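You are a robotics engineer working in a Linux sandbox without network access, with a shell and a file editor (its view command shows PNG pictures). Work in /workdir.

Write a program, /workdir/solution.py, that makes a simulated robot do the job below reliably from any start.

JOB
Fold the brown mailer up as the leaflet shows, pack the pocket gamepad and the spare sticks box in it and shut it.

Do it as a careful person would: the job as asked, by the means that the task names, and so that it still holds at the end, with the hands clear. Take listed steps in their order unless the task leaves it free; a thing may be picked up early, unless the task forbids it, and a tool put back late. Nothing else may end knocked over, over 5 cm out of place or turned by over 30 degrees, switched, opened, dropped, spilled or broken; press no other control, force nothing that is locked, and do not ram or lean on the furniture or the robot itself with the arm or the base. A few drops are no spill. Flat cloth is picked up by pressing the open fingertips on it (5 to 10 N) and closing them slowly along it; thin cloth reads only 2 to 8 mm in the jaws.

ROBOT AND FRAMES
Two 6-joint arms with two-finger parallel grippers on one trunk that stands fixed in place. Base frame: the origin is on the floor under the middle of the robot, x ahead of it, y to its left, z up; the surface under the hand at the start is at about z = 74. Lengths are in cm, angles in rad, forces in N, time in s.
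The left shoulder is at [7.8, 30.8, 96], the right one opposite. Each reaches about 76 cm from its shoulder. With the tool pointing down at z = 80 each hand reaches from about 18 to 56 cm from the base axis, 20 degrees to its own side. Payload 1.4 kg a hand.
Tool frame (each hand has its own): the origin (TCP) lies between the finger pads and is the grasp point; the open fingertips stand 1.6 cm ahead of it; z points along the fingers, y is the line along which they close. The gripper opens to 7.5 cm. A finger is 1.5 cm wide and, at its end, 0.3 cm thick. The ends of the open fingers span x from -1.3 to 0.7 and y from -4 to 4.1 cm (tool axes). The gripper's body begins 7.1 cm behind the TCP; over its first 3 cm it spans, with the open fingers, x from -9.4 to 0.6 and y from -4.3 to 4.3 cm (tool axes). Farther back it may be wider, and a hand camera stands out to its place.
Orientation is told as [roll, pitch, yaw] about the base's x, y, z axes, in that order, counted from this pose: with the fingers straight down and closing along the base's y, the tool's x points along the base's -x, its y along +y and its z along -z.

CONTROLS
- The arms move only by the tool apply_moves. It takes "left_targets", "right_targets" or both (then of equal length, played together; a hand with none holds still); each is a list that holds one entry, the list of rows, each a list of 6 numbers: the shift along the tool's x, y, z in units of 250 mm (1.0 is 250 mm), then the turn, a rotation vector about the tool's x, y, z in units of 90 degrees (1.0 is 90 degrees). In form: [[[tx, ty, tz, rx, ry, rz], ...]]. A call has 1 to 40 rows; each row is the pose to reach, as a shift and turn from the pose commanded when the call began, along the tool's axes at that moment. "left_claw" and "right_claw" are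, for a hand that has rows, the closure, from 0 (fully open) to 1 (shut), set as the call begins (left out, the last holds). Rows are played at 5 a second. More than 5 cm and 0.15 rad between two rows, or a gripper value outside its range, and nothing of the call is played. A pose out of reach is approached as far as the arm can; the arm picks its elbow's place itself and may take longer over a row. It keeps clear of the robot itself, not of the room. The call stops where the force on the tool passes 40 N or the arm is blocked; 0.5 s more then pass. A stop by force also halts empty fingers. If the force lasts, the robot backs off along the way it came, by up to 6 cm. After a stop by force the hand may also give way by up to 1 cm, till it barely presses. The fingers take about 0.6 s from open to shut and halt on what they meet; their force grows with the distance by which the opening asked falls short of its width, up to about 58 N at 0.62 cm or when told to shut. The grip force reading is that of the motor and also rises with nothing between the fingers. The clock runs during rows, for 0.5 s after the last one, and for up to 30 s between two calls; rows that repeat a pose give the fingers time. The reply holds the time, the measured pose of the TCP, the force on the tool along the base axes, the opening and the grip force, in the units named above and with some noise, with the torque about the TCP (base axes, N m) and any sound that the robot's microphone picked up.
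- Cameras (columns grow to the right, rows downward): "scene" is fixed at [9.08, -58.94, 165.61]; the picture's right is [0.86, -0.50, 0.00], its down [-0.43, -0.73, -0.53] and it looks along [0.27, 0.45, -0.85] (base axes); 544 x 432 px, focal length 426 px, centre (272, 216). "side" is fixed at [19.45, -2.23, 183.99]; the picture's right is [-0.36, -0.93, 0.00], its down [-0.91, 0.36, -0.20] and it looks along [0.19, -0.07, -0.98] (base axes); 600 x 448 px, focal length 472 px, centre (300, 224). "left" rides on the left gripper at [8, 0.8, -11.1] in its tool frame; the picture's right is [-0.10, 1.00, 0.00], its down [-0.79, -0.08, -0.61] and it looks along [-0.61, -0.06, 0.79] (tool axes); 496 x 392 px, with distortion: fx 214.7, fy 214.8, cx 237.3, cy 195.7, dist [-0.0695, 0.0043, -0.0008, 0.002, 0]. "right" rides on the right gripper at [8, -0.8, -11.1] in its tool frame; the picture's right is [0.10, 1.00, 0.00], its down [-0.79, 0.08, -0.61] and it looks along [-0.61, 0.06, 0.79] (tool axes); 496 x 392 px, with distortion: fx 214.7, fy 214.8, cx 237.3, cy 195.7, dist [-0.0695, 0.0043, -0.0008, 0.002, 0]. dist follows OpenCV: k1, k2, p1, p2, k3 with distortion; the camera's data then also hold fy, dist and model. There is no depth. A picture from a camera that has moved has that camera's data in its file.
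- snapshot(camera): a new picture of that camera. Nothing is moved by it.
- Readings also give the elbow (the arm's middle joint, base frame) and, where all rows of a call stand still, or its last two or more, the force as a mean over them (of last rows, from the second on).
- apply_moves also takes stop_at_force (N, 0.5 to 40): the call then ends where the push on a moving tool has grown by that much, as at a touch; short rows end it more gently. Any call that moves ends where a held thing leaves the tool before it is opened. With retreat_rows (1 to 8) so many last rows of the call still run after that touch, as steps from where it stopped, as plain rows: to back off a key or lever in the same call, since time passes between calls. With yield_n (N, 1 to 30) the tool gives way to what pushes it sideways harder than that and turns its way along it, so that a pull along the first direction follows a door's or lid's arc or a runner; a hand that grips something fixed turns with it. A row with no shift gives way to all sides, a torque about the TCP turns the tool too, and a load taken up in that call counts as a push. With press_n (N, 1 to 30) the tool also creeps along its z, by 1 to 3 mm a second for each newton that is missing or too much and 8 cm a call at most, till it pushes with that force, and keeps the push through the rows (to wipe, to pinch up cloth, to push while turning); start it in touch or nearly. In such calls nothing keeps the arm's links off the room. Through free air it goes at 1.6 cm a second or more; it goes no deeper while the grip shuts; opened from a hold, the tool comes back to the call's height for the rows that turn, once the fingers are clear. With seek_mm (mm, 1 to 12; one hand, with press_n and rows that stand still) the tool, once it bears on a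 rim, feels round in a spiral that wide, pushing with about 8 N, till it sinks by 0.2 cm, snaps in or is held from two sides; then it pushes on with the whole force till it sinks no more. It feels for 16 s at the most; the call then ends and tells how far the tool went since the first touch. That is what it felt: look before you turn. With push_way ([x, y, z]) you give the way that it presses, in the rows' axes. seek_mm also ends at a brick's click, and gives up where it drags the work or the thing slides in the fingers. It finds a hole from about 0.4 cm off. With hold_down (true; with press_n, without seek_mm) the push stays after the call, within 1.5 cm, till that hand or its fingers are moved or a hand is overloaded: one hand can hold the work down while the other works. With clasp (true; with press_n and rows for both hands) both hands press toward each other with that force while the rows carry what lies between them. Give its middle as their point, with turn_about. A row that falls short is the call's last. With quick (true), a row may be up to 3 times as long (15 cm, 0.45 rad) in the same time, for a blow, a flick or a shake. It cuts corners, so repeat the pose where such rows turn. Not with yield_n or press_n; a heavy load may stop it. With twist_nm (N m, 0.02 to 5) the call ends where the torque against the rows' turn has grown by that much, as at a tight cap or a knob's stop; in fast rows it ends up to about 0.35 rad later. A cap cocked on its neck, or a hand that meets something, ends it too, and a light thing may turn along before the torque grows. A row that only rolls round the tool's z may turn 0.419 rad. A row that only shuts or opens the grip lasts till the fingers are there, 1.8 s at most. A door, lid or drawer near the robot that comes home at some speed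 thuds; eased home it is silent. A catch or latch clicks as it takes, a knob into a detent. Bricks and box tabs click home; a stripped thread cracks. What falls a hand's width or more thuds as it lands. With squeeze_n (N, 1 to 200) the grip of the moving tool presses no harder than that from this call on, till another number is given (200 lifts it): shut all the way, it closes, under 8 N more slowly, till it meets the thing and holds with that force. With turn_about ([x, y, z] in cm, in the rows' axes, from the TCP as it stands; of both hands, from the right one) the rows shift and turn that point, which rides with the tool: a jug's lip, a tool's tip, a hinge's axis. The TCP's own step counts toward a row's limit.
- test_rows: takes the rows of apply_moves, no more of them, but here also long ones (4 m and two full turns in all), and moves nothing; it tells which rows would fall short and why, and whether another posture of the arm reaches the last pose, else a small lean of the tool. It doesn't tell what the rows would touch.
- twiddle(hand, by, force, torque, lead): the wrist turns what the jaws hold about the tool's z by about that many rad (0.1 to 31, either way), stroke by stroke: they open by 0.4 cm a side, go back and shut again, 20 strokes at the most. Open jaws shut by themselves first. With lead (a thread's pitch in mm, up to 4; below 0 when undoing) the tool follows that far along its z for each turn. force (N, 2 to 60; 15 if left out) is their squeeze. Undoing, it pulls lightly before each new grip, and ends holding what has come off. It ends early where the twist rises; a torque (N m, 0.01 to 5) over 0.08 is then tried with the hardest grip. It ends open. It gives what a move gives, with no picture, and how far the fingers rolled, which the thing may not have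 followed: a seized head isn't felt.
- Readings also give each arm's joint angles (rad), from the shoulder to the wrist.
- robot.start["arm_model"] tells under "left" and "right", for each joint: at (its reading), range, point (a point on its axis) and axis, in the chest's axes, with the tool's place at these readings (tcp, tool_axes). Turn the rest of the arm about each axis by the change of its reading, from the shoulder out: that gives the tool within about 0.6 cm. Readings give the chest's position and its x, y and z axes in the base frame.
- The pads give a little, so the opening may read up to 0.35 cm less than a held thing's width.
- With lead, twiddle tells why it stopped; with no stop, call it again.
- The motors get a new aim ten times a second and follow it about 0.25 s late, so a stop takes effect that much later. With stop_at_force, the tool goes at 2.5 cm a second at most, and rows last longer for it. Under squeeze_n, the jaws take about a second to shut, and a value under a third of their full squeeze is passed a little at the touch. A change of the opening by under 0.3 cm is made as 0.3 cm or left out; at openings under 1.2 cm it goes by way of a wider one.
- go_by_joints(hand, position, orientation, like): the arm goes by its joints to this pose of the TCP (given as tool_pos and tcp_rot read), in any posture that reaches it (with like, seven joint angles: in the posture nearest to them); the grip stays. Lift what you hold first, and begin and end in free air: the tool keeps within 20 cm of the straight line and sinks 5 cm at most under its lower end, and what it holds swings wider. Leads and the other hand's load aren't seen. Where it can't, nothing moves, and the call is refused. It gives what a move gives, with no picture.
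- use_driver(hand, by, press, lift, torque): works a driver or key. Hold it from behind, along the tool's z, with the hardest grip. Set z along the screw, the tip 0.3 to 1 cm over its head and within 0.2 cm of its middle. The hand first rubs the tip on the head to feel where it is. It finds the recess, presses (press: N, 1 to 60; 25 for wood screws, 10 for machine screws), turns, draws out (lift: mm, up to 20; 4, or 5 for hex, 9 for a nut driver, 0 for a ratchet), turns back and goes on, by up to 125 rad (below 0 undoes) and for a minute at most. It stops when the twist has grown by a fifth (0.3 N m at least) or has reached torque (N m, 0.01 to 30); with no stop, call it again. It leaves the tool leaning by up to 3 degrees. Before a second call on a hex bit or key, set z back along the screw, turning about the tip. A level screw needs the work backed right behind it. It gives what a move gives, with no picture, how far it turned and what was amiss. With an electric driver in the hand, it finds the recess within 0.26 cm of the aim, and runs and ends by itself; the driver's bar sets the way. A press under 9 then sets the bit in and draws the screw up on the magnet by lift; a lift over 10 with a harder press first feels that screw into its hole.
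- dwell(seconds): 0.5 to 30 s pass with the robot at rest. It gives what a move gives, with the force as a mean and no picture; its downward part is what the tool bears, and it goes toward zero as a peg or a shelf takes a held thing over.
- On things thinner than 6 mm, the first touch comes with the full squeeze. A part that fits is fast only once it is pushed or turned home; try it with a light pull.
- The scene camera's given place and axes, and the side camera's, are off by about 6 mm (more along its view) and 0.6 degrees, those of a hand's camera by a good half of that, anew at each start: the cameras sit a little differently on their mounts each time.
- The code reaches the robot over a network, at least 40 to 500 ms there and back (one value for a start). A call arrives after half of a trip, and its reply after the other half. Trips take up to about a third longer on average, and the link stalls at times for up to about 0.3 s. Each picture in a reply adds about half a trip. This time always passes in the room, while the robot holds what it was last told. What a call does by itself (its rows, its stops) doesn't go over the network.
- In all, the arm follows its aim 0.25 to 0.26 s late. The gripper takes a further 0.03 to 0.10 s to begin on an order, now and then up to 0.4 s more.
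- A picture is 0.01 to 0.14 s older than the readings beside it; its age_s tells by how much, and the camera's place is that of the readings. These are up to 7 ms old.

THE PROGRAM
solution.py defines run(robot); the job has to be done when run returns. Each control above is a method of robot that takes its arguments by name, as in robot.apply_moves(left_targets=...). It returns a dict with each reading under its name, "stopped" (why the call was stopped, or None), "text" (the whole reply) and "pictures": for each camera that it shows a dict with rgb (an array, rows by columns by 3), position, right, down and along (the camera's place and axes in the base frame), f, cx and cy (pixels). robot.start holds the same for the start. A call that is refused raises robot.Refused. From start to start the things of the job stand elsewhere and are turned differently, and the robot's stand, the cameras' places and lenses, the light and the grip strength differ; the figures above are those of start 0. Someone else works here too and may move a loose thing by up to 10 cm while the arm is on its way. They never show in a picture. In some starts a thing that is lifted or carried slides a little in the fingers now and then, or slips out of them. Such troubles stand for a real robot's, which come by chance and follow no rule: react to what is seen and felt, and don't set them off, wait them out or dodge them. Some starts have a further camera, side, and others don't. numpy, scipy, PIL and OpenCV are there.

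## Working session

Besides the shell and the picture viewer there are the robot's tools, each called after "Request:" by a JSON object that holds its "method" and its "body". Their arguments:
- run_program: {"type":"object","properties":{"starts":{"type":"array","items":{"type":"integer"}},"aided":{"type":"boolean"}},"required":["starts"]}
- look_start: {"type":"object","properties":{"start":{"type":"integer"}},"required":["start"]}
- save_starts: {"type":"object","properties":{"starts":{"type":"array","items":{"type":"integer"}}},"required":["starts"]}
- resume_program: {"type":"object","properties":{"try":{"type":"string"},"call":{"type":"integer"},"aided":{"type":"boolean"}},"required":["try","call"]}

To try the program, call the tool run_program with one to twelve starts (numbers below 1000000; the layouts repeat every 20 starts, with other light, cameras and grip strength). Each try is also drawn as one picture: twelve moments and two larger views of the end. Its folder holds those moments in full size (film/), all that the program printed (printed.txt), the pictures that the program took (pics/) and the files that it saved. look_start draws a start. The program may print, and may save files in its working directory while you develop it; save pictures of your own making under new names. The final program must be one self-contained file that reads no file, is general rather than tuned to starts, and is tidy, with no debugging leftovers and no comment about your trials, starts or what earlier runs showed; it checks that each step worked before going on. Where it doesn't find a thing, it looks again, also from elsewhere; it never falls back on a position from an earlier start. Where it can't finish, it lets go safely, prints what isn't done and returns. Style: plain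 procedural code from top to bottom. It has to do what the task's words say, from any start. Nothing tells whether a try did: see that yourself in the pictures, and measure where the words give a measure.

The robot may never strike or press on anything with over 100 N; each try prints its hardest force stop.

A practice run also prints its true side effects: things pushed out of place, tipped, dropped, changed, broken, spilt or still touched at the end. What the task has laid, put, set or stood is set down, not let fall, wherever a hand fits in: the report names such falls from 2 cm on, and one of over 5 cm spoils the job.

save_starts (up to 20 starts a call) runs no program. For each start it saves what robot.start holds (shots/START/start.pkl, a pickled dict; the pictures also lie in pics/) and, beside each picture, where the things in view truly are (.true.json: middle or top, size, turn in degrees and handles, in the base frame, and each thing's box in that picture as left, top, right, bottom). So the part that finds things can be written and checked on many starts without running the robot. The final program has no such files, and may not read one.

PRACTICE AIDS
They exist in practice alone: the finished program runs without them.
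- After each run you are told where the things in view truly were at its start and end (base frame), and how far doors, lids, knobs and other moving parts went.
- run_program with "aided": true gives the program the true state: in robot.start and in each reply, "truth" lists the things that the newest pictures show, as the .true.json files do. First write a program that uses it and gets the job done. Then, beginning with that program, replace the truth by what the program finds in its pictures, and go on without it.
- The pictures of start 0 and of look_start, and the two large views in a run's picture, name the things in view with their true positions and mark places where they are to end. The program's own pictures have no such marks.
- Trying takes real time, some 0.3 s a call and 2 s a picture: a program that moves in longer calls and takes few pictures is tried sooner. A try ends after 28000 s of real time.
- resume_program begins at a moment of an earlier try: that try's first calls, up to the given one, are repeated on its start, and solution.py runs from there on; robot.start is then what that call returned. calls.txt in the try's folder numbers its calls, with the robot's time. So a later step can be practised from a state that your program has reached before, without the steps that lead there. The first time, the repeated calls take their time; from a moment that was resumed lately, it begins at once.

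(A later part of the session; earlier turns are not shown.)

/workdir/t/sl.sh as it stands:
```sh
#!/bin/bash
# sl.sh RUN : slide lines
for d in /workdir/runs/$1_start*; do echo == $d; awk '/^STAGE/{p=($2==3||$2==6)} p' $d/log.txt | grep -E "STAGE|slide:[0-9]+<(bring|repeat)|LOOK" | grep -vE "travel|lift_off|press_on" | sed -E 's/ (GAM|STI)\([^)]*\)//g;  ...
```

```bash
cd /workdir; t/sl.sh 069 | head -70; awk '/^STAGE 4/{p=1} p' runs/069_start5/log.txt | sed -E 's/ (GAM|STI)\([^)]*\)//g; s/ w0.00//g' | cut -c1-220 | head -48
```

```text
== /workdir/runs/069_start18
STAGE 3  call 94
98 106 910 BOX(30.0,0.1,-13.0,0.0)  | o0.5,-0.1 F6,6 o-2.1,0.4 F-6,9 
99 108 910 BOX(30.3,0.0,-9.0,0.0)  | o-0.1,-0.1 F6,7 o-0.9,0.2 F-5,9 
100 110 910   | o-0.0,-0.2 F5,7 o-0.7,0.2 F-7,11 
101 112 910   | o-0.2,-0.3 F4,9 o-0.5,0.1 F-8,10 
102 113 918   | o-0.0,0.1 F-1,8 o-0.1,0.2 F4,13 
  LOOK [28, 29] share 0.99 box (30.4,-0.1,-8.7) err (0.04,-0.14,0.33) 
111 128 910 BOX(30.6,-0.2,-5.0,0.0)  | o0.4,-0.0 F6,10 o-1.7,-0.4 F-6,8 
112 130 910 BOX(30.8,-0.2,-2.0,0.0)  | o0.0,0.0 F5,9 o-0.7,-0.4 F-6,8 
113 131 918   | o-0.0,0.0 F-1,5 o0.0,0.2 F5,6 
  LOOK [30, 31] share 0.99 box (30.9,-0.2,-2.3) err (0.06,0.04,-0.34) 
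STAGE 6  call 158
162 225 910 BOX(35.7,-0.3,-1.0,0.0) back=39 | o-1.3,0.3 F-6,9 o-2.3,-0.5 F-6,10 
163 227 910 BOX(37.1,-0.5,0.0,0.0)  | o0.0,0.1 F-5,9 o-0.3,-0.6 F-5,8 
164 228 918   | o0.0,-0.4 F4,13 o0.0,0.1 F2,8 
  LOOK [38, 39] share 0.99 box (37.2,-0.5,-0.2) err (0.11,-0.02,-0.21) back=39/38
== /workdir/runs/069_start3
STAGE 3  call 54
58 65 910 BOX(31.7,-3.4,-4.0,0.0)  | o1.4,0.1 F5,7 o0.2,-0.4 F-0,6 
59 68 910   | o1.0,0.2 F6,9 o-0.0,-0.2 F-0,5 
60 69 910   | o0.9,0.2 F6,8 o-0.0,-0.3 F-4,10 
61 71 910 BOX(31.4,-3.3,-3.0,0.0)  | o0.7,0.2 F5,9 o-0.1,-0.2 F-3,9 
62 72 918   | o0.8,0.3 F-4,2 o0.2,-0.1 F3,13 
  LOOK [18, 19] share 0.99 box (31.5,-3.4,-2.6) err (0.10,-0.07,0.38) 
STAGE 6  call 97
101 154 910 BOX(36.4,-3.4,-2.0,0.0) back=40 | o-0.6,-0.1 F-6,9 o-1.5,-0.3 F-5,10 
102 156 910 BOX(37.2,-3.4,-2.0,0.0)  | o0.1,-0.1 F-6,8 o-0.4,-0.3 F-6,9 
103 156 918   | o0.1,-0.1 F5,12 o0.1,0.1 F4,12 
  LOOK [24, 25] share 0.99 box (37.4,-3.4,-1.7) err (0.18,0.04,0.29) back=41/40
== /workdir/runs/069_start5
STAGE 3  call 54
58 54 910 BOX(32.4,-3.4,5.0,0.0)  | o0.3,0.1 F5,11 o1.5,0.5 F4,6 
59 56 910   | o0.3,0.1 F3,9 o1.0,0.3 F6,8 
60 57 910   | o0.2,0.0 F4,8 o1.0,0.3 F6,9 
61 59 910 BOX(32.1,-3.5,4.0,0.0)  | o0.1,0.0 F3,8 o0.9,0.3 F6,10 
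62 61 910   | o0.0,0.1 F-1,8 o0.7,0.2 F7,9 
63 62 918   | o0.1,0.2 F-3,7 o0.2,0.2 F-1,8 
  LOOK [18, 19] share 0.99 box (32.1,-3.3,3.8) err (-0.00,0.06,-0.25) 
72 77 910 BOX(31.5,-3.5,3.0,0.0)  | o0.0,0.3 F4,7 o0.9,0.0 F5,7 
73 79 910   | o-0.1,0.5 F-2,6 o0.7,0.1 F6,6 
74 79 918   | o0.0,-0.0 F2,7 o0.2,0.1 F-4,8 
  LOOK [20, 21] share 0.99 box (31.4,-3.4,2.1) err (-0.03,0.13,0.14) 
STAGE 4 lift the back wall call 79
  TRY 1
80 90 travel:703<crack:938   | r(5.5,-10.5,7.8) off(-0.2,0.8,0.6) F(-6,-4,0) w7.51 
81 91 press_on:708<crack:939   | r(5.7,-10.6,1.6) off(-0.1,0.7,0.6) F(1,0,1) w7.51 
82 94 press_on:711<crack:939   | r(5.7,-11.7,0.5) off(-0.0,-0.4,0.3) F(3,3,30) w7.51 
83 94 crack:946<do_job:1328   | r(5.8,-11.6,0.5) off(0.2,-0.3,0.4) F(-1,1,28) w7.51 
84 96 crack:947<do_job:1328   | r(5.5,-11.7,0.5) off(-0.2,-0.4,0.3) F(5,3,30) w6.79 
85 100 crack:952<do_job:1328 BOX(31.4,-3.5,2.0,2.0) err(-0.0,0.1,0.1) back=38 backR=15 frontR=2 outerR=2 | r(4.8,-12.0,0.4) off(0.4,-0.7,0.2) F(6,0,25) w6.23 
86 102 let_go:727<crack:954  back=9 backR=-0 lid=-2 outerR=-0 | r(5.4,-12.4,0.5) off(0.6,-0.5,0.3) F(2,1,-1) w6.62 
87 103 let_go:728<crack:954   | r(5.8,-12.2,0.9) off(1.1,-0.3,0.7) F(-1,-0,-1) w7.51 
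88 104 let_go:729<crack:954 BOX(31.6,-3.6,3.0,8.0) err(-0.2,0.2,-0.9)  | r(2.4,-12.0,4.6) off(0.4,-0.1,0.2) F(3,1,-2) w7.51 
89 109 travel:703<look:768   | l(1.4,21.9,15.2) off(-0.1,-0.1,0.2) F(1,0,0) r(0.8,-23.0,15.5) off(0.1,0.0,0.5) F(-2,1,-1) w7.51 
  LOOK [22, 23] share 0.97 box (31.7,-3.6,2.5) err (0.08,-0.02,-0.47) back=0/9 FIXback
STAGE 5 raise the lid call 92
  TRY 1
93 114 travel:703<raise_back:983   | l(-1.7,8.4,9.2) off(-0.7,-0.4,-0.1) F(0,1,3) r(4.1,-19.8,17.7) off(0.1,0.2,0.7) F(-2,-1,-2) 
94 116 press_on:708<raise_back:984 BOX(31.5,-3.6,3.0,2.0) err(0.2,-0.0,-0.5)  | l(-1.4,8.5,1.2) off(-0.4,-0.4,-0.0) F(-0,-0,3) 
95 118 press_on:711<raise_back:984 BOX(32.0,-4.1,2.0,0.0) err(-0.3,0.5,0.5)  | l(-0.8,8.1,0.8) off(0.2,-0.7,0.5) F(2,0,20) 
96 121 raise_back:985<do_job:1329   | r(22.9,-9.4,4.3) off(-0.7,0.3,1.0) F(-2,-0,1) 
97 123 raise_back:987<do_job:1329   | r(22.1,-10.1,0.3) off(-0.2,-0.4,-0.5) F(5,2,-2) 
98 125 raise_back:988<do_job:1329   | r(19.1,-9.9,3.2) off(-2.3,-0.3,-0.9) F(-1,-0,-1) 
99 128 raise_back:989<do_job:1329 BOX(32.0,-4.1,2.0,3.0) err(-0.3,0.5,0.5)  | r(3.0,-10.2,13.5) off(0.0,0.0,0.0) F(-4,-1,-2) stopped in row 9 (right hand): the arm was blocked; the commanded pose is now the measured one
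100 128 let_go:728<withdraw:1268 BOX(31.8,-4.2,3.0,0.0) err(-0.1,0.6,-0.5)  | l(-0.5,8.1,0.9) off(-0.1,0.3,-0.2) F(0,0,0) w1.49 
101 130 let_go:729<withdraw:1268 BOX(31.9,-4.2,3.0,7.0) err(-0.2,0.6,-0.5)  | l(-1.9,13.4,5.6) off(-0.9,0.8,-0.6) F(3,-2,-2) w1.49 
102 134 travel:703<withdraw:1269   | l(-0.5,22.7,14.4) off(-0.8,0.6,-0.6) F(-1,0,1) w1.49 
104 136 let_go:728<withdraw:1268   | r(3.6,-10.0,14.2) off(0.4,0.2,0.7) F(-3,-1,-0) w1.49 
105 137 let_go:729<withdraw:1268   | r(4.7,-10.2,20.9) off(0.4,0.3,0.5) F(-2,-1,-1) w1.49 
106 141 travel:703<withdraw:1269   | r(1.5,-22.9,15.6) off(0.2,0.2,0.6) F(1,0,0) w1.49 
108 142 travel:703<look:768   | l(0.2,22.0,14.8) off(-0.1,0.0,-0.2) F(1,-1,0) w1.49 r(1.4,-22.9,15.4) off(0.1,0.2,0.4) F(0,0,2) w1.49 
  LOOK [24, 25] share 0.97 box (31.9,-4.2,2.9) err (0.03,0.02,-0.11) back=0/9 FIXback
  TRY 2
112 148 travel:703<raise_back:983   | l(-1.0,8.8,9.0) off(-0.0,-0.0,-0.3) F(-1,2,2) r(3.9,-19.8,16.9) off(-0.1,0.2,-0.1) F(-4,0,-1) 
113 149 press_on:708<raise_back:984 BOX(31.8,-4.2,3.0,0.0) err(0.1,0.0,-0.1)  | l(-1.1,9.1,0.9) off(-0.1,0.2,-0.3) F(-0,0,3) 
114 152 press_on:711<raise_back:984 BOX(32.3,-4.8,3.0,0.0) err(-0.4,0.6,-0.1)  | l(-0.7,8.1,0.8) off(0.3,-0.7,0.5) F(-2,0,22) 
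115 155 raise_back:985<do_job:1329   | r(22.4,-10.2,2.2) off(-1.2,-0.5,-1.0) F(7,2,-2) 
116 157 raise_back:987<do_job:1329 BOX(32.3,-4.8,3.0,3.0) err(-0.4,0.6,-0.1)  | r(23.5,-9.4,2.5) off(0.0,0.0,0.0) F(2,1,0) stopped in row 6 (right hand): the arm was blocked; the commanded pose is now the measured one
117 158 let_go:728<withdraw:1268 BOX(32.2,-4.9,3.0,0.0) err(-0.3,0.7,-0.1)  | l(-0.6,7.8,1.0) off(-0.3,0.3,-0.2) F(1,-0,1) w1.49 
118 159 let_go:729<withdraw:1268 BOX(32.2,-4.8,3.0,8.0) err(-0.3,0.6,-0.1)  | l(-1.6,13.4,5.7) off(-0.5,1.1,-0.6) F(2,-2,-2) w1.49 
119 164 travel:703<withdraw:1269   | l(-0.6,22.8,14.4) off(-0.8,0.7,-0.6) F(-2,1,-1) w1.49 
121 166 let_go:728<withdraw:1268   | r(23.5,-9.1,3.6) off(0.2,0.4,1.1) F(-7,-2,1) w1.49 
122 167 let_go:729<withdraw:1268   | r(22.3,-10.0,8.0) off(-0.8,-0.5,-1.5) F(2,1,-1) w1.49 
123 172 travel:703<withdraw:1269   | r(-0.5,-23.1,14.4) off(-1.4,-0.1,-0.6) F(-2,-0,-2) w1.49 
125 173 travel:703<look:768   | l(0.1,22.0,14.8) off(-0.0,0.0,-0.2) F(2,0,0) w1.49 r(0.9,-23.1,14.7) off(-0.0,-0.0,-0.3) F(1,-1,0) w1.49 
  LOOK [26, 27] share 0.97 box (32.3,-4.8,3.1) err (0.11,-0.01,0.07) back=0/10 FIXback
  TRY 3
129 179 travel:703<raise_back:983   | l(-1.4,8.7,9.0) off(-0.4,-0.1,-0.3) F(0,0,1) r(4.0,-20.1,16.9) off(-0.0,-0.1,-0.1) F(-3,0,-1) 
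130 180 press_on:708<raise_back:984 BOX(32.1,-4.8,3.0,2.0) err(0.2,-0.0,0.1)  | l(-1.3,8.8,1.0) off(-0.3,0.0,-0.2) F(-1,1,2) 
131 182 press_on:711<raise_back:984 BOX(32.6,-5.4,3.0,0.0) err(-0.3,0.6,0.1)  | l(-0.7,8.1,0.8) off(0.3,-0.7,0.5) F(0,-4,18) 
```

```bash
cd /workdir; grep -n "def raise_back" -A42 src/job.py | tail -32
```

```text
320-    holder, start, rest = other(hand), S["angles"]["back"] - 0.5, 0.6 * top - 12
321-    hold = (spot((-1, 8.8, 0.3), -94, (-6, 40), (0, 0, -14), side=SIDE[holder]) if top < 120 else
322-            spot((0, 18, 0.3), -90, (0, 38), (0, 0, -18), side=SIDE[holder]))
323-    travel({holder: shifted(hold, 9), hand: spot((4, 20, 17), 75, side=SIDE[hand])}, {holder: 1, hand: 1})
324-    press_on({holder: hold})
325-    move({hand: [shifted(at(start, clear=1.3), 7), shifted(at(start, clear=1.3), 2.5)]})
326-    trim(hand)
327-    move({hand: [at(start, clear=1.3, step=1.0), at(start, step=0.6)]})
328-    move({hand: [pushing(start, 0), pushing(start + 5, step=0.6), pushing(start + 12, step=1.2)]})
329-    move({hand: [pushing(a) for a in np.linspace(start + 12, top, int((top - start) / 9))[1:]]})
330-    S["reply"] = S["robot"].dwell(seconds=seconds)
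331-    easing = [at(a, 0, 20 * (a - rest) / (top - rest)) for a in np.linspace(top, rest, 8)[1:]]
332-    move({hand: easing + [at(rest, clear=1.0), shifted(at(rest, clear=1.0), 5)]})
333-    lift_off([holder])
334-
335-
336-def raise_front(hand):
337-    """Get a finger behind the front wall and bend it far over, while the other hand holds the floor down."""
338-    def at(angle, along=0.0, torque=0.0, clear=0.0, step=2.0):
339-        out, up, push_out, push_up = behind_flap(angle, 6.3, 1.8, along, torque)
340-        return spot((-5.86 - out - clear, 2.6, up + 0.3), -90, (0, 32), (-push_out, 0, push_up), step, side=SIDE[hand])
341-
342-    holder, start = other(hand), S["angles"]["front"] - 1
343-    clear = {h: spot((x, 15, 10), -90, (0, 30), side=SIDE[h]) for h, x in ((holder, 0), (hand, -8))}
344-    travel(clear, {holder: 1, hand: 1})
345-    press_on({holder: spot((2.5, 4, 0.3), -90, (-3, 38), (0, 0, -16), side=SIDE[holder])})
346-    move({hand: [shifted(at(start, clear=1.0), 6), shifted(at(start, clear=1.0), 1.5)]})
347-    trim(hand)
348-    move({hand: [at(start, clear=1.0, step=0.7), at(start, step=0.5)]})
349-    course = [(22, 3.5, 6, 0.5), (35, 3, 12, 0.7), (50, 1.8, 18, 0.8), *[(a, 0, 19, 1.2) for a in (70, 90, 110, 125)], (142, 0, 24, 1.2)]
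350-    move({hand: [at(start, 3.5 * (start < 45))] + [at(a, along, torque, step=step) for a, along, torque, step in course if a > start]})
351-    move({hand: [at(152, 0, 48, step=1.2)]}, rest=15)
```

```bash
cd /workdir; cat src/model.py; cat src/see.py
```

```text
# The mailer's own frame: origin under the middle of its floor, x toward the lid, y to the left, z up.
CARD = 0.3


def make_panels():
    """name: (parent, a point on the crease, the way out from the crease, outline in the flat blank)."""
    P = {"floor": (None, (0, 0), (1, 0), [(-5.66, -9.82), (5.66, -9.82), (5.66, 9.82), (-5.66, 9.82)])}
    for n, e in (("front", -1), ("back", 1)):
        P[n] = ("floor", (5.66 * e, 0), (e, 0), [(5.66 * e, -9.5), (11.95 * e, -9.5), (11.95 * e, 9.5), (5.66 * e, 9.5)])
    P["lid"] = ("back", (11.95, 0), (1, 0), [(11.95, -8.67), (22.95, -8.67), (22.95, 8.67), (11.95, 8.67)])
    half = [(22.95, 8.2), (26.5, 8.2), (27.55, 7.92), (28.32, 7.15), (28.6, 6.1)]
    P["tuck"] = ("lid", (22.95, 0), (1, 0), half + [(x, -y) for x, y in half[::-1]])
    for n, s in (("L", 1), ("R", -1)):
        for wall, e in (("front", -1), ("back", 1)):
            ear = [(6.0, 9.5), (6.0, 14.3), (6.4, 14.7), (10.1, 14.7), (11.5, 12.3), (11.7, 9.5)]
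            P[wall + n] = (wall, (0, 9.5 * s), (0, s), [(x * e, y * s) for x, y in ear])
        for kind, parent, y0, y1, x0, x1 in (("outer", "floor", 9.82, 16.13, 5.8, 5.8), ("top", "outer" + n, 16.13, 16.8, 5.4, 5.35),
                                             ("inner", "top" + n, 16.8, 22.9, 5.35, 5.05)):
            P[kind + n] = (parent, (0, y0 * s), (0, s), [(-x0, y0 * s), (-x1, y1 * s), (x1, y1 * s), (x0, y0 * s)])
        wing = [(12.25, 8.67), (12.45, 9.6), (12.9, 10.6), (14.3, 12.25), (16.9, 14.1), (20.3, 14.1), (22.2, 8.67)]
        P["wing" + n] = ("lid", (0, 8.67 * s), (0, s), [(x, y * s) for x, y in wing])
    return P


PANELS = make_panels()
BLANK = [p[3] for p in PANELS.values()]
CREASES = [n for n in PANELS if n != "floor"]


def frames(angles):
    """Where each panel of the flat blank goes with the creases at these angles (degrees)."""
    F = {"floor": np.eye(4)}
    for n in CREASES:
        parent, at, out, _ = PANELS[n]
        R = expm(np.array([out[1], -out[0], 0.0]) * np.radians(angles.get(n, 0.0)))
        p = np.array([at[0], at[1], CARD / 2])
        F[n] = F[parent] @ pose(p - R @ p, R)
    return F


def make_edges(gap=0.6):
    """Points along the flat blank's cut edges, each with the way out of the card there."""
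    rows = []
    for n, (_, _, _, outline) in PANELS.items():
        pts = np.array(outline, float)
        lines = [(a, b, pts.mean(0), 1) for a, b in zip(pts[:-1], pts[1:])]
        if n == "floor":
            lines = [(np.array([1.9 * e, y * s]), np.array([4.05 * e, y * s]), np.array([3 * e, 9.17 * s]), -1)
                     for e in (1, -1) for s in (1, -1) for y in (8.93,)]
        elif n in ("back", "lid") or n[:3] == "top":
            lines = []
        elif n == "front":
            arc = [np.array([-11.95 + 1.1 * np.cos(a), 1.1 * np.sin(a)]) for a in np.radians([-75, -37, 0, 37, 75])]
            lines = [(np.array([-11.95, 1.3 * s]), np.array([-11.95, 9.4 * s]), pts.mean(0), 1) for s in (1, -1)]
            lines += [(a, b, np.array([-11.95, 0]), -1) for a, b in zip(arc[:-1], arc[1:])]
        elif n[:5] == "outer":
            lines = [lines[0], lines[2]]
        elif n[:5] == "inner":
            y = pts[1, 1]
            lines = [lines[0], lines[2]] + [(np.array([a, y]), np.array([b, y]), pts.mean(0), 1) for a, b in ((-5, -4.2), (-1.7, 1.7), (4.2, 5))]
        for a, b, middle, sign in lines:
            count = max(1, int(round(np.linalg.norm(b - a) / gap)))
            out = np.array([b[1] - a[1], a[0] - b[0]]) / np.linalg.norm(b - a)
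            out *= sign * np.sign(out @ (a - middle))
            rows += [[*(a + (b - a) * (i + 0.5) / count), *out] for i in range(count)]
    return np.array(rows)


EDGES = make_edges()
ROUND = [(3.5 + 2.5 * np.cos(a), 2.5 * np.sin(a)) for a in np.radians(range(-90, 91, 30))]
THINGS = {"gamepad": dict(outline=ROUND + [(-x, -y) for x, y in ROUND], width=5.0, height=1.7),
          "sticks box": dict(outline=[(3.5, 2.25), (-3.5, 2.25), (-3.5, -2.25), (3.5, -2.25)], width=4.5, height=2.0)}


# Pictures are redrawn as those of an ideal camera with this focal length, centre and size.
FOCAL, CENTRE, SIZE = 215.0, np.array([280.0, 215.0]), (560, 430)
# Views from above cover this part of the table, in cells of half a centimetre.
GRID = np.stack(np.meshgrid(np.arange(8, 80, 0.5), np.arange(-60, 60, 0.5), indexing="ij"), -1)


def project(pts):
    return FOCAL * pts[..., :2] / np.maximum(pts[..., 2:], 0.5) + CENTRE


def sample(image, uv):
    uv = uv.astype(np.float32)
    return cv2.remap(image, uv[..., 0], uv[..., 1], cv2.INTER_LINEAR)


def ramp(x, low, high):
    return np.clip((x - low) / (high - low), 0, 1)


def cover(solids):
    """The pixels that convex solids cover; their corners are given in the camera's frame."""
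    mask = np.zeros(SIZE[::-1], np.uint8)
    corners = np.int32(16 * np.clip(project(np.vstack(solids)), -3000, 3000) + 0.5)
    for part in np.split(corners, np.cumsum([len(s) for s in solids[:-1]], dtype=int)):
        cv2.fillConvexPoly(mask, cv2.convexHull(part), 1, shift=4)
    return mask


def view_of(hand, pic, q, lean, width):
    """Straighten a hand camera's picture and tell its colours apart. warm is 0 on the blue mat and 1 on the brown card; grey
    things have 0.63 and the sticks box has -0.5. clear is what the gripper doesn't hide."""
    x, y = np.moveaxis((np.stack(np.meshgrid(*map(np.arange, SIZE)), -1) - CENTRE) / FOCAL, -1, 0)
    k1, k2, p1, p2, k3 = pic.get("dist", np.zeros(5))
    r2 = x * x + y * y
    gain = 1 + r2 * (k1 + r2 * (k2 + r2 * k3))
    u = pic["f"] * (x * gain + 2 * p1 * x * y + p2 * (r2 + 2 * x * x)) + pic["cx"] - 0.5
    v = pic.get("fy", pic["f"]) * (y * gain + p1 * (r2 + 2 * y * y) + 2 * p2 * x * y) + pic["cy"] - 0.5
    rgb = cv2.remap(pic["rgb"], np.float32(u), np.float32(v), cv2.INTER_CUBIC, borderMode=cv2.BORDER_REPLICATE)
    S["mount"].setdefault(hand, inv(fk(hand, q)[0]) @ pose(pic["position"], square(np.array([pic["right"], pic["down"], pic["along"]]).T)))
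    finger = np.array([(0.6, 0, 1.6), (-0.5, 0, 1.6), (0.6, 0.8, -1), (0.6, 2.7, -5), (0.6, 2.7, -7), (0.6, 0, -7), (-9, 0, -6), (-6, 0, -5)])
    body = [(x, y, z) for x in (-9, 0.6) for y in (-4.5, 4.5) for z in (-5.7, -12)]
    own = cover([carry(inv(S["mount"][hand]), p) for p in (body, finger + [0, width / 2, 0], finger * [1, -1, 1] - [0, width / 2, 0])])
    clear = (u > 0) & (v > 0) & (u < pic["rgb"].shape[1] - 1) & (v < pic["rgb"].shape[0] - 1) & (cv2.dilate(own, np.ones((7, 7))) == 0)
    r, g, b = cv2.split(cv2.GaussianBlur(np.float32(rgb), (0, 0), 0.7) + 8)
    full = np.where(r > 255, np.maximum(r, 0.9 * g * g / b), r)  # what red would read if it weren't overexposed
    warm = np.log(full / b)
    blue = (warm < -0.2) & (g > 60) & clear
    if blue.sum() > 3000:
        S["tint"][hand] = np.median(warm[blue]), np.median(g[blue])
    return dict(hand=hand, q=q, lean=lean, rgb=rgb, red=r, clear=np.float32(clear),
                warm=np.float32((warm - S["tint"][hand][0]) / 0.92), bright=np.float32(g / S["tint"][hand][1]))


def photos(hands):
    """A picture from each of these hands, once they have come to rest."""
    S["reply"] = S["robot"].dwell(seconds=0.5)
    return [view_of(h, S["robot"].snapshot(camera=h)["pictures"][h], joints(h), leaning(h), opening(h)) for h in hands]


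def eye(view):
    """Where the camera truly was."""
    return true_pose(view["hand"], view["q"], view["lean"]) @ S["mount"][view["hand"]]


def evidence(view, name):
    """For each pixel, 1 where it shows a thing of this colour, -1 where it shows something else, and 0 where it can't tell."""
    warm = view["warm"]
    grey = ramp(warm, 0.35, 0.5) * ramp(warm, 0.85, 0.75)
    known = view["clear"] * (1 - cv2.erode(grey * ramp(view["bright"], 0.7, 0.5), np.ones((3, 3))))
    if name == "card":
        core = cv2.erode(ramp(warm, 0.78, 0.88) * ramp(warm, 1.45, 1.3), np.ones((2, 2)))
        like = cv2.dilate(core, np.ones((6, 6)), anchor=(2, 2)) * ramp(warm, 0.3, 0.65)
    elif name == "mat":
        like = ramp(warm, 0.4, 0.2)
    elif name == "gamepad":
        like = cv2.dilate(cv2.erode(grey, np.ones((5, 5))), np.ones((7, 7))) * ramp(warm, 0.15, 0.45)
    else:
        like = cv2.morphologyEx(ramp(warm, -0.13, -0.3), cv2.MORPH_CLOSE, np.ones((7, 7)))
    return np.float32((2 * like - 1) * known)


def from_above(view, name, height):
    """A picture's evidence for a colour, laid on the level plane at this height. What is seen at a slant counts less."""
    camera = eye(view)
    rays = np.dstack([GRID, np.full(GRID.shape[:2], TABLE + height)]) - camera[:3, 3]
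    steep = np.float32(ramp(-rays[..., 2] / np.linalg.norm(rays, axis=-1), 0.3, 0.5))
    return steep * sample(evidence(view, name), project(rays @ camera[:3, :3]))


def footprint(outlines, place, grow=0.0, origin=GRID[0, 0], shape=GRID.shape[:2]):
    """The cells that these outlines cover when they lie at (x, y, yaw), widened by grow."""
    mask = np.zeros(shape, np.uint8)
    for outline in outlines:
        cells = 2 * (np.array(outline) @ rot("z", place[2])[:2, :2].T + place[:2] - origin)
        cv2.fillPoly(mask, [np.int32(np.round(16 * cells[:, ::-1]))], 1, shift=4)
    return widened(mask > 0, grow)


def distance_to(cells):
    return cv2.distanceTransform(np.uint8(~cells), cv2.DIST_L2, 5) / 2


def widened(cells, by):
    return distance_to(cells) <= by


def best_match(views, name, height, outlines, yaws, rim, allowed=True):
    """Where from above these outlines are best filled with a colour that is missing on a rim round them; and how well, up to 1."""
    layers = np.array([from_above(v, name, height) * S.get("mat", True) for v in views])
    n = int(2 * (np.linalg.norm(np.vstack(outlines), axis=1).max() + rim)) + 1
    padded = np.pad(layers.sum(0) / np.maximum(abs(layers).sum(0), 1), n)
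    found = []
    for yaw in yaws:
        inner, outer = [footprint(outlines, np.array([0, 0, yaw]), grow, np.full(2, -n / 2), (2 * n + 1,) * 2) for grow in (0, rim)]
        template = np.float32(inner / inner.sum() - (outer & ~inner) / (outer & ~inner).sum()) / 2
        _, score, _, (j, i) = cv2.minMaxLoc(cv2.matchTemplate(padded, template, cv2.TM_CCORR) * np.float32(allowed))
        found.append((score, *GRID[i, j], yaw))
    return np.array(max(found)[1:]), max(found)[0]


def silhouette_fit(views, name, solids, guess, steps, scans={}):
    """Change the numbers that solids takes till its outline agrees best with the pictures. scans gives for some of them
    values to try first. Also tells the share of the outline's seen area that has the colour, less the rest."""
    seen = [(inv(eye(v)), evidence(v, name)) for v in views]

    def tally(x, layer=lambda e: e):
        parts = solids(x)
        return sum(cv2.sumElems(cv2.copyTo(layer(e), cover([carry(back, p) for p in parts])))[0] for back, e in seen)

    def score(x):
        return tally(x) - 2 * np.sum(((x - guess) / steps) ** 2) ** 0.5

    x, best = guess, score(guess)
    for size in (1, 0.5, 0.25, 0.12, 0.06):
        for sweep in range(12):
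            before = best
            for k, step in enumerate(np.diag(steps)):
                scan = scans.get(k, []) if sweep == 1 and size > 0.4 else []
                for trial in [x + size * step, x - size * step] + [x + step * (value - x[k]) / steps[k] for value in scan]:
                    value = score(trial)
                    if value > best:
                        x, best = trial, value
            if best <= before and sweep > 0:
                break
    return x, tally(x) / max(tally(x, abs), 1)


def prism(outline, low, high):
    return np.array([(x, y, z) for x, y in outline for z in (low, high)])


def find_thing(name, views, near=None, floor=0.0):
    """A thing's place (x, y, yaw) on the mat or near a place, or None."""
    outline, height = THINGS[name]["outline"], THINGS[name]["height"]
    allowed = S["table"] if near is None else np.linalg.norm(GRID - near[:2], axis=-1) < 14
    place, score = best_match(views, name, floor + 0.8 * height, [outline], range(0, 180, 10), 1.5, allowed)
    if score < (0.55 if near is None else 0.45):
        return None
    views = sorted(views, key=lambda v: -np.sum(from_above(v, name, floor + height)[footprint([outline], place)]))[:3]
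    body = prism(outline, floor, floor + height)
    place, share = silhouette_fit(views, name, lambda x: [carry(flat_pose(*x), body)], place, np.array([0.6, 0.6, 6]))
    return place if share > 0.5 else None


def find_mailer(views, names):
    """Fit the mailer's place and the angles of these creases. Tells how well that agrees with the pictures, up to 1."""
    slabs = {n: prism(p[3], 0, CARD) for n, p in PANELS.items()}

    def solids(x):
        F, B = frames({**S["angles"], **dict(zip(names, np.clip(x[3:], least, most)))}), flat_pose(*x[:3])
        return [carry(B @ F[n], slab) for n, slab in slabs.items()]

    least = [-40 if n == "lid" else 0 for n in names]
    most = [{"oute": 90, "wing": 125}.get(n[:4], 100) for n in names]
    guess = np.r_[S["box"], [S["angles"][n] for n in names]]
    scans = {3 + k: range(low, 105, 10) for k, low in enumerate(least)}
    x, share = silhouette_fit(views, "card", solids, guess, np.r_[1, 1, 3, [8] * len(names)], scans)
    S["box"] = x[:3]
    S["angles"].update(zip(names, np.clip(x[3:], least, most)))
    return share


def map_table(views):
    """Note where the mat is free or lies under the flat blank, how far it spreads, and where on it no big thing stands."""
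    mat = np.max([from_above(v, "mat", 0) for v in views], 0) > 0.5
    free = widened(~widened(~mat, 1), 1) | footprint(BLANK, S["box"], 1)
    labels = cv2.connectedComponents(np.uint8(free))[1]
    S["free"] = labels == np.bincount(labels[free]).argmax()
    S["mat"] = np.outer(np.maximum.accumulate(S["free"].sum(1) > 100), S["free"].sum(0) > 20)
    S["table"] = S["mat"] & ~widened(~widened(S["free"] | ~S["mat"], 7.5), 8.5)


def flat_fit(view, seen, reaches=(35, 30, 25, 18, 12, 8, 5, 3, 2, 2, 2)):
    """Draw the flat blank's pose in the camera's frame onto its edges in the picture. Also tells how many edge points agree."""
    warm = ramp(view["warm"], 0.6, 0.85) * ramp(view["red"], 53, 83) * cv2.erode(view["clear"], np.ones((5, 5)))
    blue = ramp(view["warm"], 0.35, 0.12)
    P = np.c_[EDGES[:, :2], np.full(len(EDGES), CARD)]
    N = np.c_[EDGES[:, 2:], np.zeros(len(EDGES))]
    rows = np.arange(len(EDGES))
    for reach in reaches:
        Q = carry(seen, P)
        uv = project(Q)
        t = project(carry(seen, P + 0.1 * np.cross(N, [0, 0, 1]))) - uv
        n = np.c_[t[:, 1], -t[:, 0]] / (np.linalg.norm(t, axis=1)[:, None] + 1e-9)
        n *= np.sign(np.sum(n * (project(carry(seen, P + 0.1 * N)) - uv), 1))[:, None]
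        d = np.arange(-reach - 4, reach + 4.01, 0.5)
        line = uv[:, None] + d[None, :, None] * n[:, None]
        r, w, b = [sample(np.float32(layer), line) for layer in (view["red"], warm, blue)]
        g = (r[:, 7:-9] - r[:, 9:-7]) / (r[:, 4:-12] + 12) * w[:, 3:-13]
        if reach > 4:
            g = g * np.maximum(b[:, 16:], b[:, 12:-4])
        d = d[8:-8]
        k = np.clip(np.argmax(g * np.exp(-0.5 * (d / reach) ** 2), 1), 1, len(d) - 2)
        before, peak, after = g[rows, k - 1], g[rows, k], g[rows, k + 1]
        off = d[k] + 0.25 * np.clip((before - after) / np.minimum(before - 2 * peak + after, -1e-6), -2, 2)
        ok = (peak > 0.06) & (Q[:, 2] > 3)
        J = np.stack([np.sum((project(Q + 1e-3 * dq) - uv) * n, 1) / 1e-3 for dq in [*np.eye(3), *(np.cross(a, Q) for a in np.eye(3))]], 1)
        x = np.zeros(6)
        for _ in range(6):
            weight = ok / (1 + ((off - J @ x) / max(0.5, reach / 4)) ** 2)
            x = np.linalg.solve(J.T @ (weight[:, None] * J) + np.diag([1, 1, 1, 100, 100, 100]) * reach ** 2 / 4, J.T @ (weight * off))
        seen = pose(x[:3], expm(x[3:])) @ seen
    return seen, np.sum(ok & (np.abs(off - J @ x) < 1))


def tip_pixel(gray, guess):
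    x0, y0 = np.int32(guess) - 16
    g = cv2.resize(np.float32(gray[y0:y0 + 36, x0:x0 + 32]), None, fx=6, fy=6, interpolation=cv2.INTER_CUBIC)
    dark, bright = np.percentile(g, 3), np.median(g[:24])
    _, labels, stats, _ = cv2.connectedComponentsWithStats(np.uint8(g < (dark + bright) / 2))
    ys, xs = np.nonzero(labels == 1 + np.argmax(stats[1:, 4]))
    return np.array([x0 + (xs[ys <= ys.min() + 6].mean() + 0.5) / 6, y0 + ys.min() / 6]) - 0.5


def camera_mount(hand, views):
    """The camera's pose on the tool, from where the open fingertips show in its pictures."""
    M = S["mount"][hand]
    gray = np.max([v["rgb"].max(-1) for v in views if v["hand"] == hand], 0)
    A, b = np.zeros((3, 3)), np.zeros(3)
    for tip in ([0.58, 3.93, 1.6], [0.58, -3.93, 1.6]):
        d = M[:3, :3] @ np.r_[(tip_pixel(gray, project(carry(inv(M), tip))) - CENTRE) / FOCAL, 1]
        across = np.eye(3) - np.outer(d, d) / (d @ d)
        A, b = A + across, b + across @ tip
    return pose(np.linalg.solve(A, b), M[:3, :3])


def fit_arms(views, box):
    """Fit both arms' errors and the blank's place to what the hand cameras saw of the flat blank. Gives each view's misfit."""
    mounts = {h: camera_mount(h, views) for h in HANDS}
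    ahead = {h: ik(h, pose((42, 30 * SIDE[h], 88), DOWN))[0] for h in HANDS}
    n = len(ERROR_MEAN)

    def unpack(z):
        errors = {h: ERROR_MEAN + ERROR_SPREAD * z[k * n:k * n + n] for k, h in enumerate(HANDS)}
        return errors, {h: mounts[h] @ pose(p[27:30], expm(np.radians(p[24:27]))) for h, p in errors.items()}, box + z[-3:]

    def misfit(z):
        errors, mount, place = unpack(z)
        out = []
        for v in views:
            h = v["hand"]
            D = inv(true_pose(h, v["q"], v["lean"], errors[h])) @ flat_pose(*place) @ inv(v["seen"]) @ inv(mount[h])
            out.append(np.r_[(carry(D, TIP) - TIP) / 0.06, np.degrees(rotvec(D[:3, :3])) / 0.13] * v["weight"])
        for h, q in ahead.items():  # straight ahead of its shoulder a hand is about where it reads
            out.append((true_pose(h, q, 0.0, errors[h]) - fk(h, q)[0])[:3, 3] / [0.3, 0.2, 0.15])
        return np.concatenate(out)

    z = np.zeros(2 * n + 3)
    prior = np.diag(np.r_[np.ones(2 * n), [0.01] * 3])
    for _ in range(3):
        e = misfit(z)
        J = np.stack([(misfit(z + 0.01 * d) - e) / 0.01 for d in np.eye(len(z))], 1)
        z = z - np.linalg.solve(J.T @ J + prior, J.T @ e + prior @ z)
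    S["errors"], S["mount"], S["box"] = unpack(z)
    for h in HANDS:
        start_from_here(h)
    return np.sqrt(np.mean(misfit(z)[:-6].reshape(-1, 6) ** 2, 1))
```

```bash
cd /workdir; for d in runs/059_start* runs/068_start* runs/069_start*; do awk -v d=$d '/^STAGE/{s=$2} (s==4 && /LOOK/){l=$0} (s==5 && /press_on:[0-9]+<raise_back/){n++; if(n==2){sub(/.*err/,"err",l); sub(/^[0-9]+ [0-9]+ [^ ]+/,""); print substr(d,6), l, "::", $0}}' $d/log.txt; done | sed -E 's/ w0.00//' | cut -c1-200
```

```text
059_start1 err (0.07,-0.14,-0.36) back=0/7 front=35/0 FIXfront FIXback ::  BOX(30.6,-2.8,-4.0,0.0) err(-0.2,0.3,0.6)  | l(-0.8,8.4,0.7) off(0.2,-0.5,0.4) F(-1,-0,21) 
059_start10 err (0.08,0.01,0.12) back=12/11 front=1/0 ::  BOX(31.3,6.4,0.0,0.0) err(-0.2,-0.4,0.1)  | r(-0.4,-8.4,0.6) off(0.6,0.4,0.3) F(0,-4,23) 
059_start13 err (-0.02,0.02,0.72) back=0/9 front=36/0 FIXfront FIXback ::  BOX(30.9,1.7,1.0,0.0) err(-0.4,-0.6,-0.3)  | r(-0.7,-8.5,0.5) off(0.3,0.3,0.2) F(-3,-2,24) 
059_start16 err (0.03,0.03,-0.07) back=0/7 front=31/0 FIXfront FIXback ::  BOX(31.6,4.3,-2.0,0.0) err(-0.4,-0.5,-0.1)  | r(-1.2,-8.1,0.5) off(-0.2,0.7,0.2) F(-1,-1,22) 
059_start18 err (0.00,0.01,0.09) back=9/10 front=2/0 ::  BOX(31.1,1.5,-2.0,0.0) err(-0.9,-0.7,-0.9) back=10 | r(-1.8,-8.5,0.6) off(-0.8,0.3,0.3) F(-3,-4,26) 
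059_start4 err (0.12,0.17,-0.43) back=0/9 front=28/0 FIXfront FIXback ::  BOX(31.7,4.3,-1.0,0.0) err(-0.3,-0.4,-0.4) back=9 | r(-0.8,-8.1,0.7) off(0.2,0.7,0.4) F(-1,-1,23) 
059_start9 err (-0.08,0.09,0.24) back=0/8 front=38/0 FIXback FIXfront ::  BOX(30.8,-2.9,2.0,0.0) err(-0.4,0.5,0.2)  | l(-1.5,8.1,0.5) off(-0.5,-0.8,0.2) F(-2,-2,22) 
068_start14 err (0.21,-0.05,0.56) back=0/9 FIXback ::  BOX(31.2,-0.6,-1.0,0.0) err(0.0,0.3,0.6)  | l(-0.2,8.5,0.8) off(0.8,-0.3,0.5) F(-1,-1,19) 
068_start17 err (-0.01,0.03,0.13) back=11/11 ::  BOX(31.3,5.9,0.0,0.0) err(-0.5,-0.6,0.1)  | r(-0.5,-8.3,0.7) off(0.5,0.5,0.4) F(-2,0,20) 
068_start3 err (0.15,0.04,0.21) back=0/10 FIXback ::  BOX(31.3,-4.8,0.0,0.0) err(-0.2,0.6,0.2)  | l(-0.5,8.1,0.7) off(0.5,-0.7,0.4) F(-4,2,22) 
069_start18 err (0.02,-0.13,-0.38) back=0/10 FIXback ::  BOX(30.3,-0.6,-2.0,0.0) err(-0.2,0.1,0.6)  | l(-1.1,8.3,0.8) off(-0.1,-0.5,0.5) F(-1,1,24) 
069_start3 err (0.09,-0.01,0.31) back=12/12 ::  BOX(30.8,-3.6,-2.0,0.0) err(-0.1,0.3,0.3)  | l(-0.8,8.6,0.7) off(0.2,-0.2,0.4) F(-0,3,23) 
069_start5 err (0.08,-0.02,-0.47) back=0/9 FIXback ::  BOX(32.0,-4.1,2.0,0.0) err(-0.3,0.5,0.5)  | l(-0.8,8.1,0.8) off(0.2,-0.7,0.5) F(2,0,20) 
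```

```bash
cd /workdir; ls runs/069_start5/pics | wc -l; ls runs/069_start5/pics | head -8; ls runs/069_start5/film; cat mont.py | head -30; cat m.sh; sed -n 96,102p runs/069_start5/calls.txt | cut -c1-200
```

```text
84
000_left.json
000_left.png
000_right.json
000_right.png
000_scene.json
000_scene.png
000_side.json
000_side.png
00_0s.png
01_17s.png
02_39s.png
03_61s.png
04_84s.png
05_102s.png
06_128s.png
07_152s.png
08_192s.png
09_233s.png
10_289s.png
11_322s.png
import sys,pickle,glob,cv2,numpy as np
def load(run):
    run=str(run).split('_'); d=glob.glob(f'/workdir/runs/{int(run[0]):03d}_*'+('start'+run[1] if len(run)>1 else ''))[0]
    return [pickle.load(open(f,'rb')) for f in sorted(glob.glob(d+'/**/snap*.pkl',recursive=True))]
def mont(ims,cols,out='/workdir/t/a.png',size=None):
    if size is None: size=(ims[0].shape[1],ims[0].shape[0])
    ims=[cv2.resize(i,size,interpolation=cv2.INTER_CUBIC if size[0]>i.shape[1] else cv2.INTER_AREA) for i in ims]
    while len(ims)%cols: ims.append(np.zeros_like(ims[0]))
    cv2.imwrite(out,np.vstack([np.hstack(ims[i:i+cols]) for i in range(0,len(ims),cols)]))
if __name__=='__main__':
    L=load(sys.argv[1]); cols=int(sys.argv[2]); sc=float(sys.argv[3])
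    idx=range(len(L)) if len(sys.argv)<5 else eval('np.r_['+sys.argv[4]+']')
    ims=[]
    for i in idx:
        im=L[i]['pic']['rgb'][:,:,::-1].copy()
        im=(255*(im/255.)**0.8).astype(np.uint8)
        im=cv2.resize(im,(int(496*sc),int(392*sc)),interpolation=cv2.INTER_CUBIC if sc>=1 else cv2.INTER_AREA)
        cv2.putText(im,f"{i} {L[i]['cam'][0]} {L[i]['tag']}",(4,16),0,0.5,(0,255,255),1)
        ims.append(im)
    mont(ims,cols)
#!/bin/bash
cd /workdir; python3 mock.py 2>&1 | awk '/NEAR/{split($3,a,":"); k=a[1]" "$4" "$5" "$(NF-1)" "$NF; v=($4=="arms")?$5:$6; if(!(k in s)||v<m[k]){s[k]=$0;m[k]=v}; next} {print} END{for(k in s)print s[k] | "sort -k2n"}'
96 120.9 s apply_moves
97 122.7 s apply_moves
98 124.7 s apply_moves
99 127.6 s apply_moves
100 128.5 s apply_moves
101 129.7 s apply_moves
102 134.3 s apply_moves
```

View /workdir/runs/069_start5/film.png

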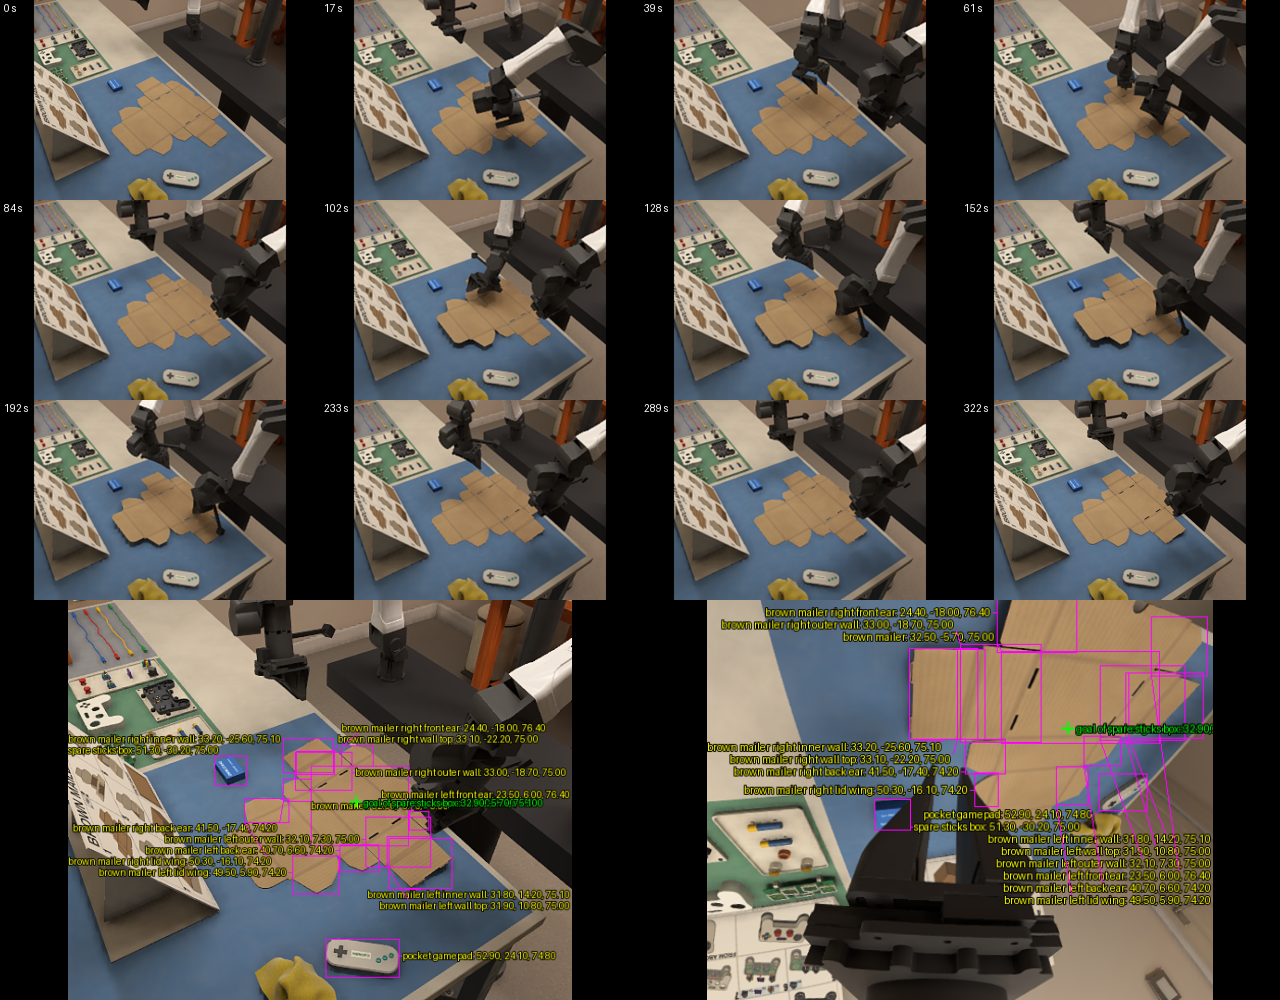

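```bash
cd /workdir; awk '/^STAGE 5/{p=1} p' runs/069_start5/log.txt | grep -E "raise_back:98[5-9]|LOOK|TRY" | sed -E 's/ (GAM|STI)\([^)]*\)//g; s/ w0.00//g; s/<do_job:1329//; s/; the comm.*//' | cut -c1-170 | tail -22; echo; for s in 3 18; do awk '/^STAGE/{p=($2==5)} p' runs/069_start$s/log.txt | grep -E "raise_back:9(8[5-9]|9)" | sed -E 's/ (GAM|STI)\([^)]*\)//g; s/ w0.00//g; s/<do_job:1329//' | cut -c1-170; done
python3 - <<'EOF'
import cv2,numpy as np
ims=[cv2.imread(f'/workdir/runs/069_start5/film/{n}.png') for n in ('06_128s','07_152s','08_192s')]
cv2.imwrite('/workdir/t/a.png',np.hstack([i[0:400,0:480] for i in ims]))
EOF
```

```text
132 185 raise_back:985   | r(22.5,-10.0,2.6) off(-1.1,-0.3,-0.8) F(4,0,-2) 
133 187 raise_back:987   | r(22.7,-9.9,1.8) off(0.4,-0.1,1.0) F(-5,-0,1) 
134 189 raise_back:988   | r(19.2,-9.5,4.4) off(-2.2,0.2,0.3) F(5,1,0) 
135 192 raise_back:989   | r(3.2,-9.7,14.1) off(0.0,0.0,0.0) F(-3,-1,0) stopped in row 9 (right hand): the arm was blocked
  LOOK [28, 29] share 0.97 box (32.7,-5.4,3.1) err (0.08,0.03,0.07) back=0/9 FIXback
  TRY 4
151 219 raise_back:985   | r(22.4,-9.9,2.7) off(-1.2,-0.2,-0.5) F(-1,0,-0) 
152 221 raise_back:987   | r(21.8,-9.9,0.6) off(-0.5,-0.2,-0.1) F(-3,-0,0) 
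153 223 raise_back:988   | r(18.8,-9.5,2.8) off(-2.6,0.1,-1.2) F(-3,0,-1) 
154 226 raise_back:989   | r(2.8,-9.8,13.8) off(0.0,0.0,0.0) F(-2,-1,-2) stopped in row 9 (right hand): the arm was blocked
  LOOK [30, 31] share 0.97 box (33.0,-6.0,3.1) err (0.09,0.01,0.07) back=0/9 FIXback
  LOOK [32, 33] share 0.97 box (31.7,-3.9,1.9) err (0.20,0.10,-0.14) back=0/10 FIXback
  TRY 5
181 271 raise_back:985   | r(22.1,-10.0,1.3) off(-1.5,-0.3,-2.1) F(7,2,-2) 
182 273 raise_back:987   | r(23.3,-9.7,1.7) off(1.0,0.1,0.7) F(4,1,-1) 
183 275 raise_back:988  back=8 | r(19.8,-9.1,5.1) off(-1.5,0.6,0.8) F(-3,-0,-0) 
184 277 raise_back:989   | r(2.8,-9.8,14.7) off(-0.7,-0.1,0.2) F(-3,-1,-2) 
  LOOK [34, 35] share 0.97 box (32.2,-5.0,2.2) err (0.00,-0.02,0.22) back=0/8 FIXback
  TRY 6
195 300 raise_back:985   | r(22.8,-9.9,2.8) off(-0.9,-0.2,-0.2) F(2,0,1) 
196 303 raise_back:987 BOX(32.8,-5.8,2.0,3.0) err(-0.6,0.8,0.2)  | r(22.7,-9.8,1.0) off(0.0,0.0,0.0) F(-3,-1,2) stopped in row 6 (right hand): the arm was blocked
  LOOK [36, 37] share 0.96 box (32.5,-5.6,1.9) err (0.01,0.05,-0.14) back=0/9 FIXback

87 122 raise_back:985   | r(23.6,-9.9,3.8) off(0.1,-0.2,-0.1) F(6,1,1) 
88 124 raise_back:987  back=14 | r(22.5,-9.7,1.4) off(0.3,0.0,0.0) F(6,0,-1) 
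89 126 raise_back:988 BOX(30.5,-3.6,-3.0,0.0) err(0.2,0.3,1.3) back=22 lid=3 wingR=2 | r(20.9,-10.3,4.3) off(-0.3,-0.6,-0.4) F(10,-2,0) 
90 130 raise_back:989  back=94 lid=8 | r(3.3,-9.8,14.3) off(-0.2,-0.0,-0.1) F(6,0,0) 
92 134 raise_back:992  back=50 lid=2 | r(18.0,-9.7,15.3) off(-0.1,0.0,-0.2) F(8,2,0) 
93 136 lift_off:720<raise_back:993  back=44 | l(-0.9,8.5,5.9) off(-0.1,-0.0,0.6) F(1,-2,-3) 
148 197 raise_back:985   | r(22.1,-9.1,2.9) off(-1.5,0.7,-0.4) F(7,2,1) 
149 199 raise_back:987   | r(23.3,-9.7,1.5) off(1.0,0.1,0.6) F(1,-1,-1) 
150 201 raise_back:988 BOX(30.0,-0.7,-3.0,0.0) err(0.1,0.2,1.6) back=16 lid=0 wingR=2 | r(21.6,-10.7,3.7) off(0.2,-0.9,-0.5) F(8,-1,-1) 
151 204 raise_back:989  back=92 lid=9 | r(3.6,-10.1,14.8) off(0.1,-0.4,0.4) F(6,3,1) 
153 208 raise_back:992  back=42 lid=1 | r(18.6,-10.2,15.5) off(0.5,-0.5,0.0) F(7,2,2) 
154 210 lift_off:720<raise_back:993   | l(-1.2,8.2,5.7) off(-0.0,-0.1,0.4) F(0,-1,-3) 
```

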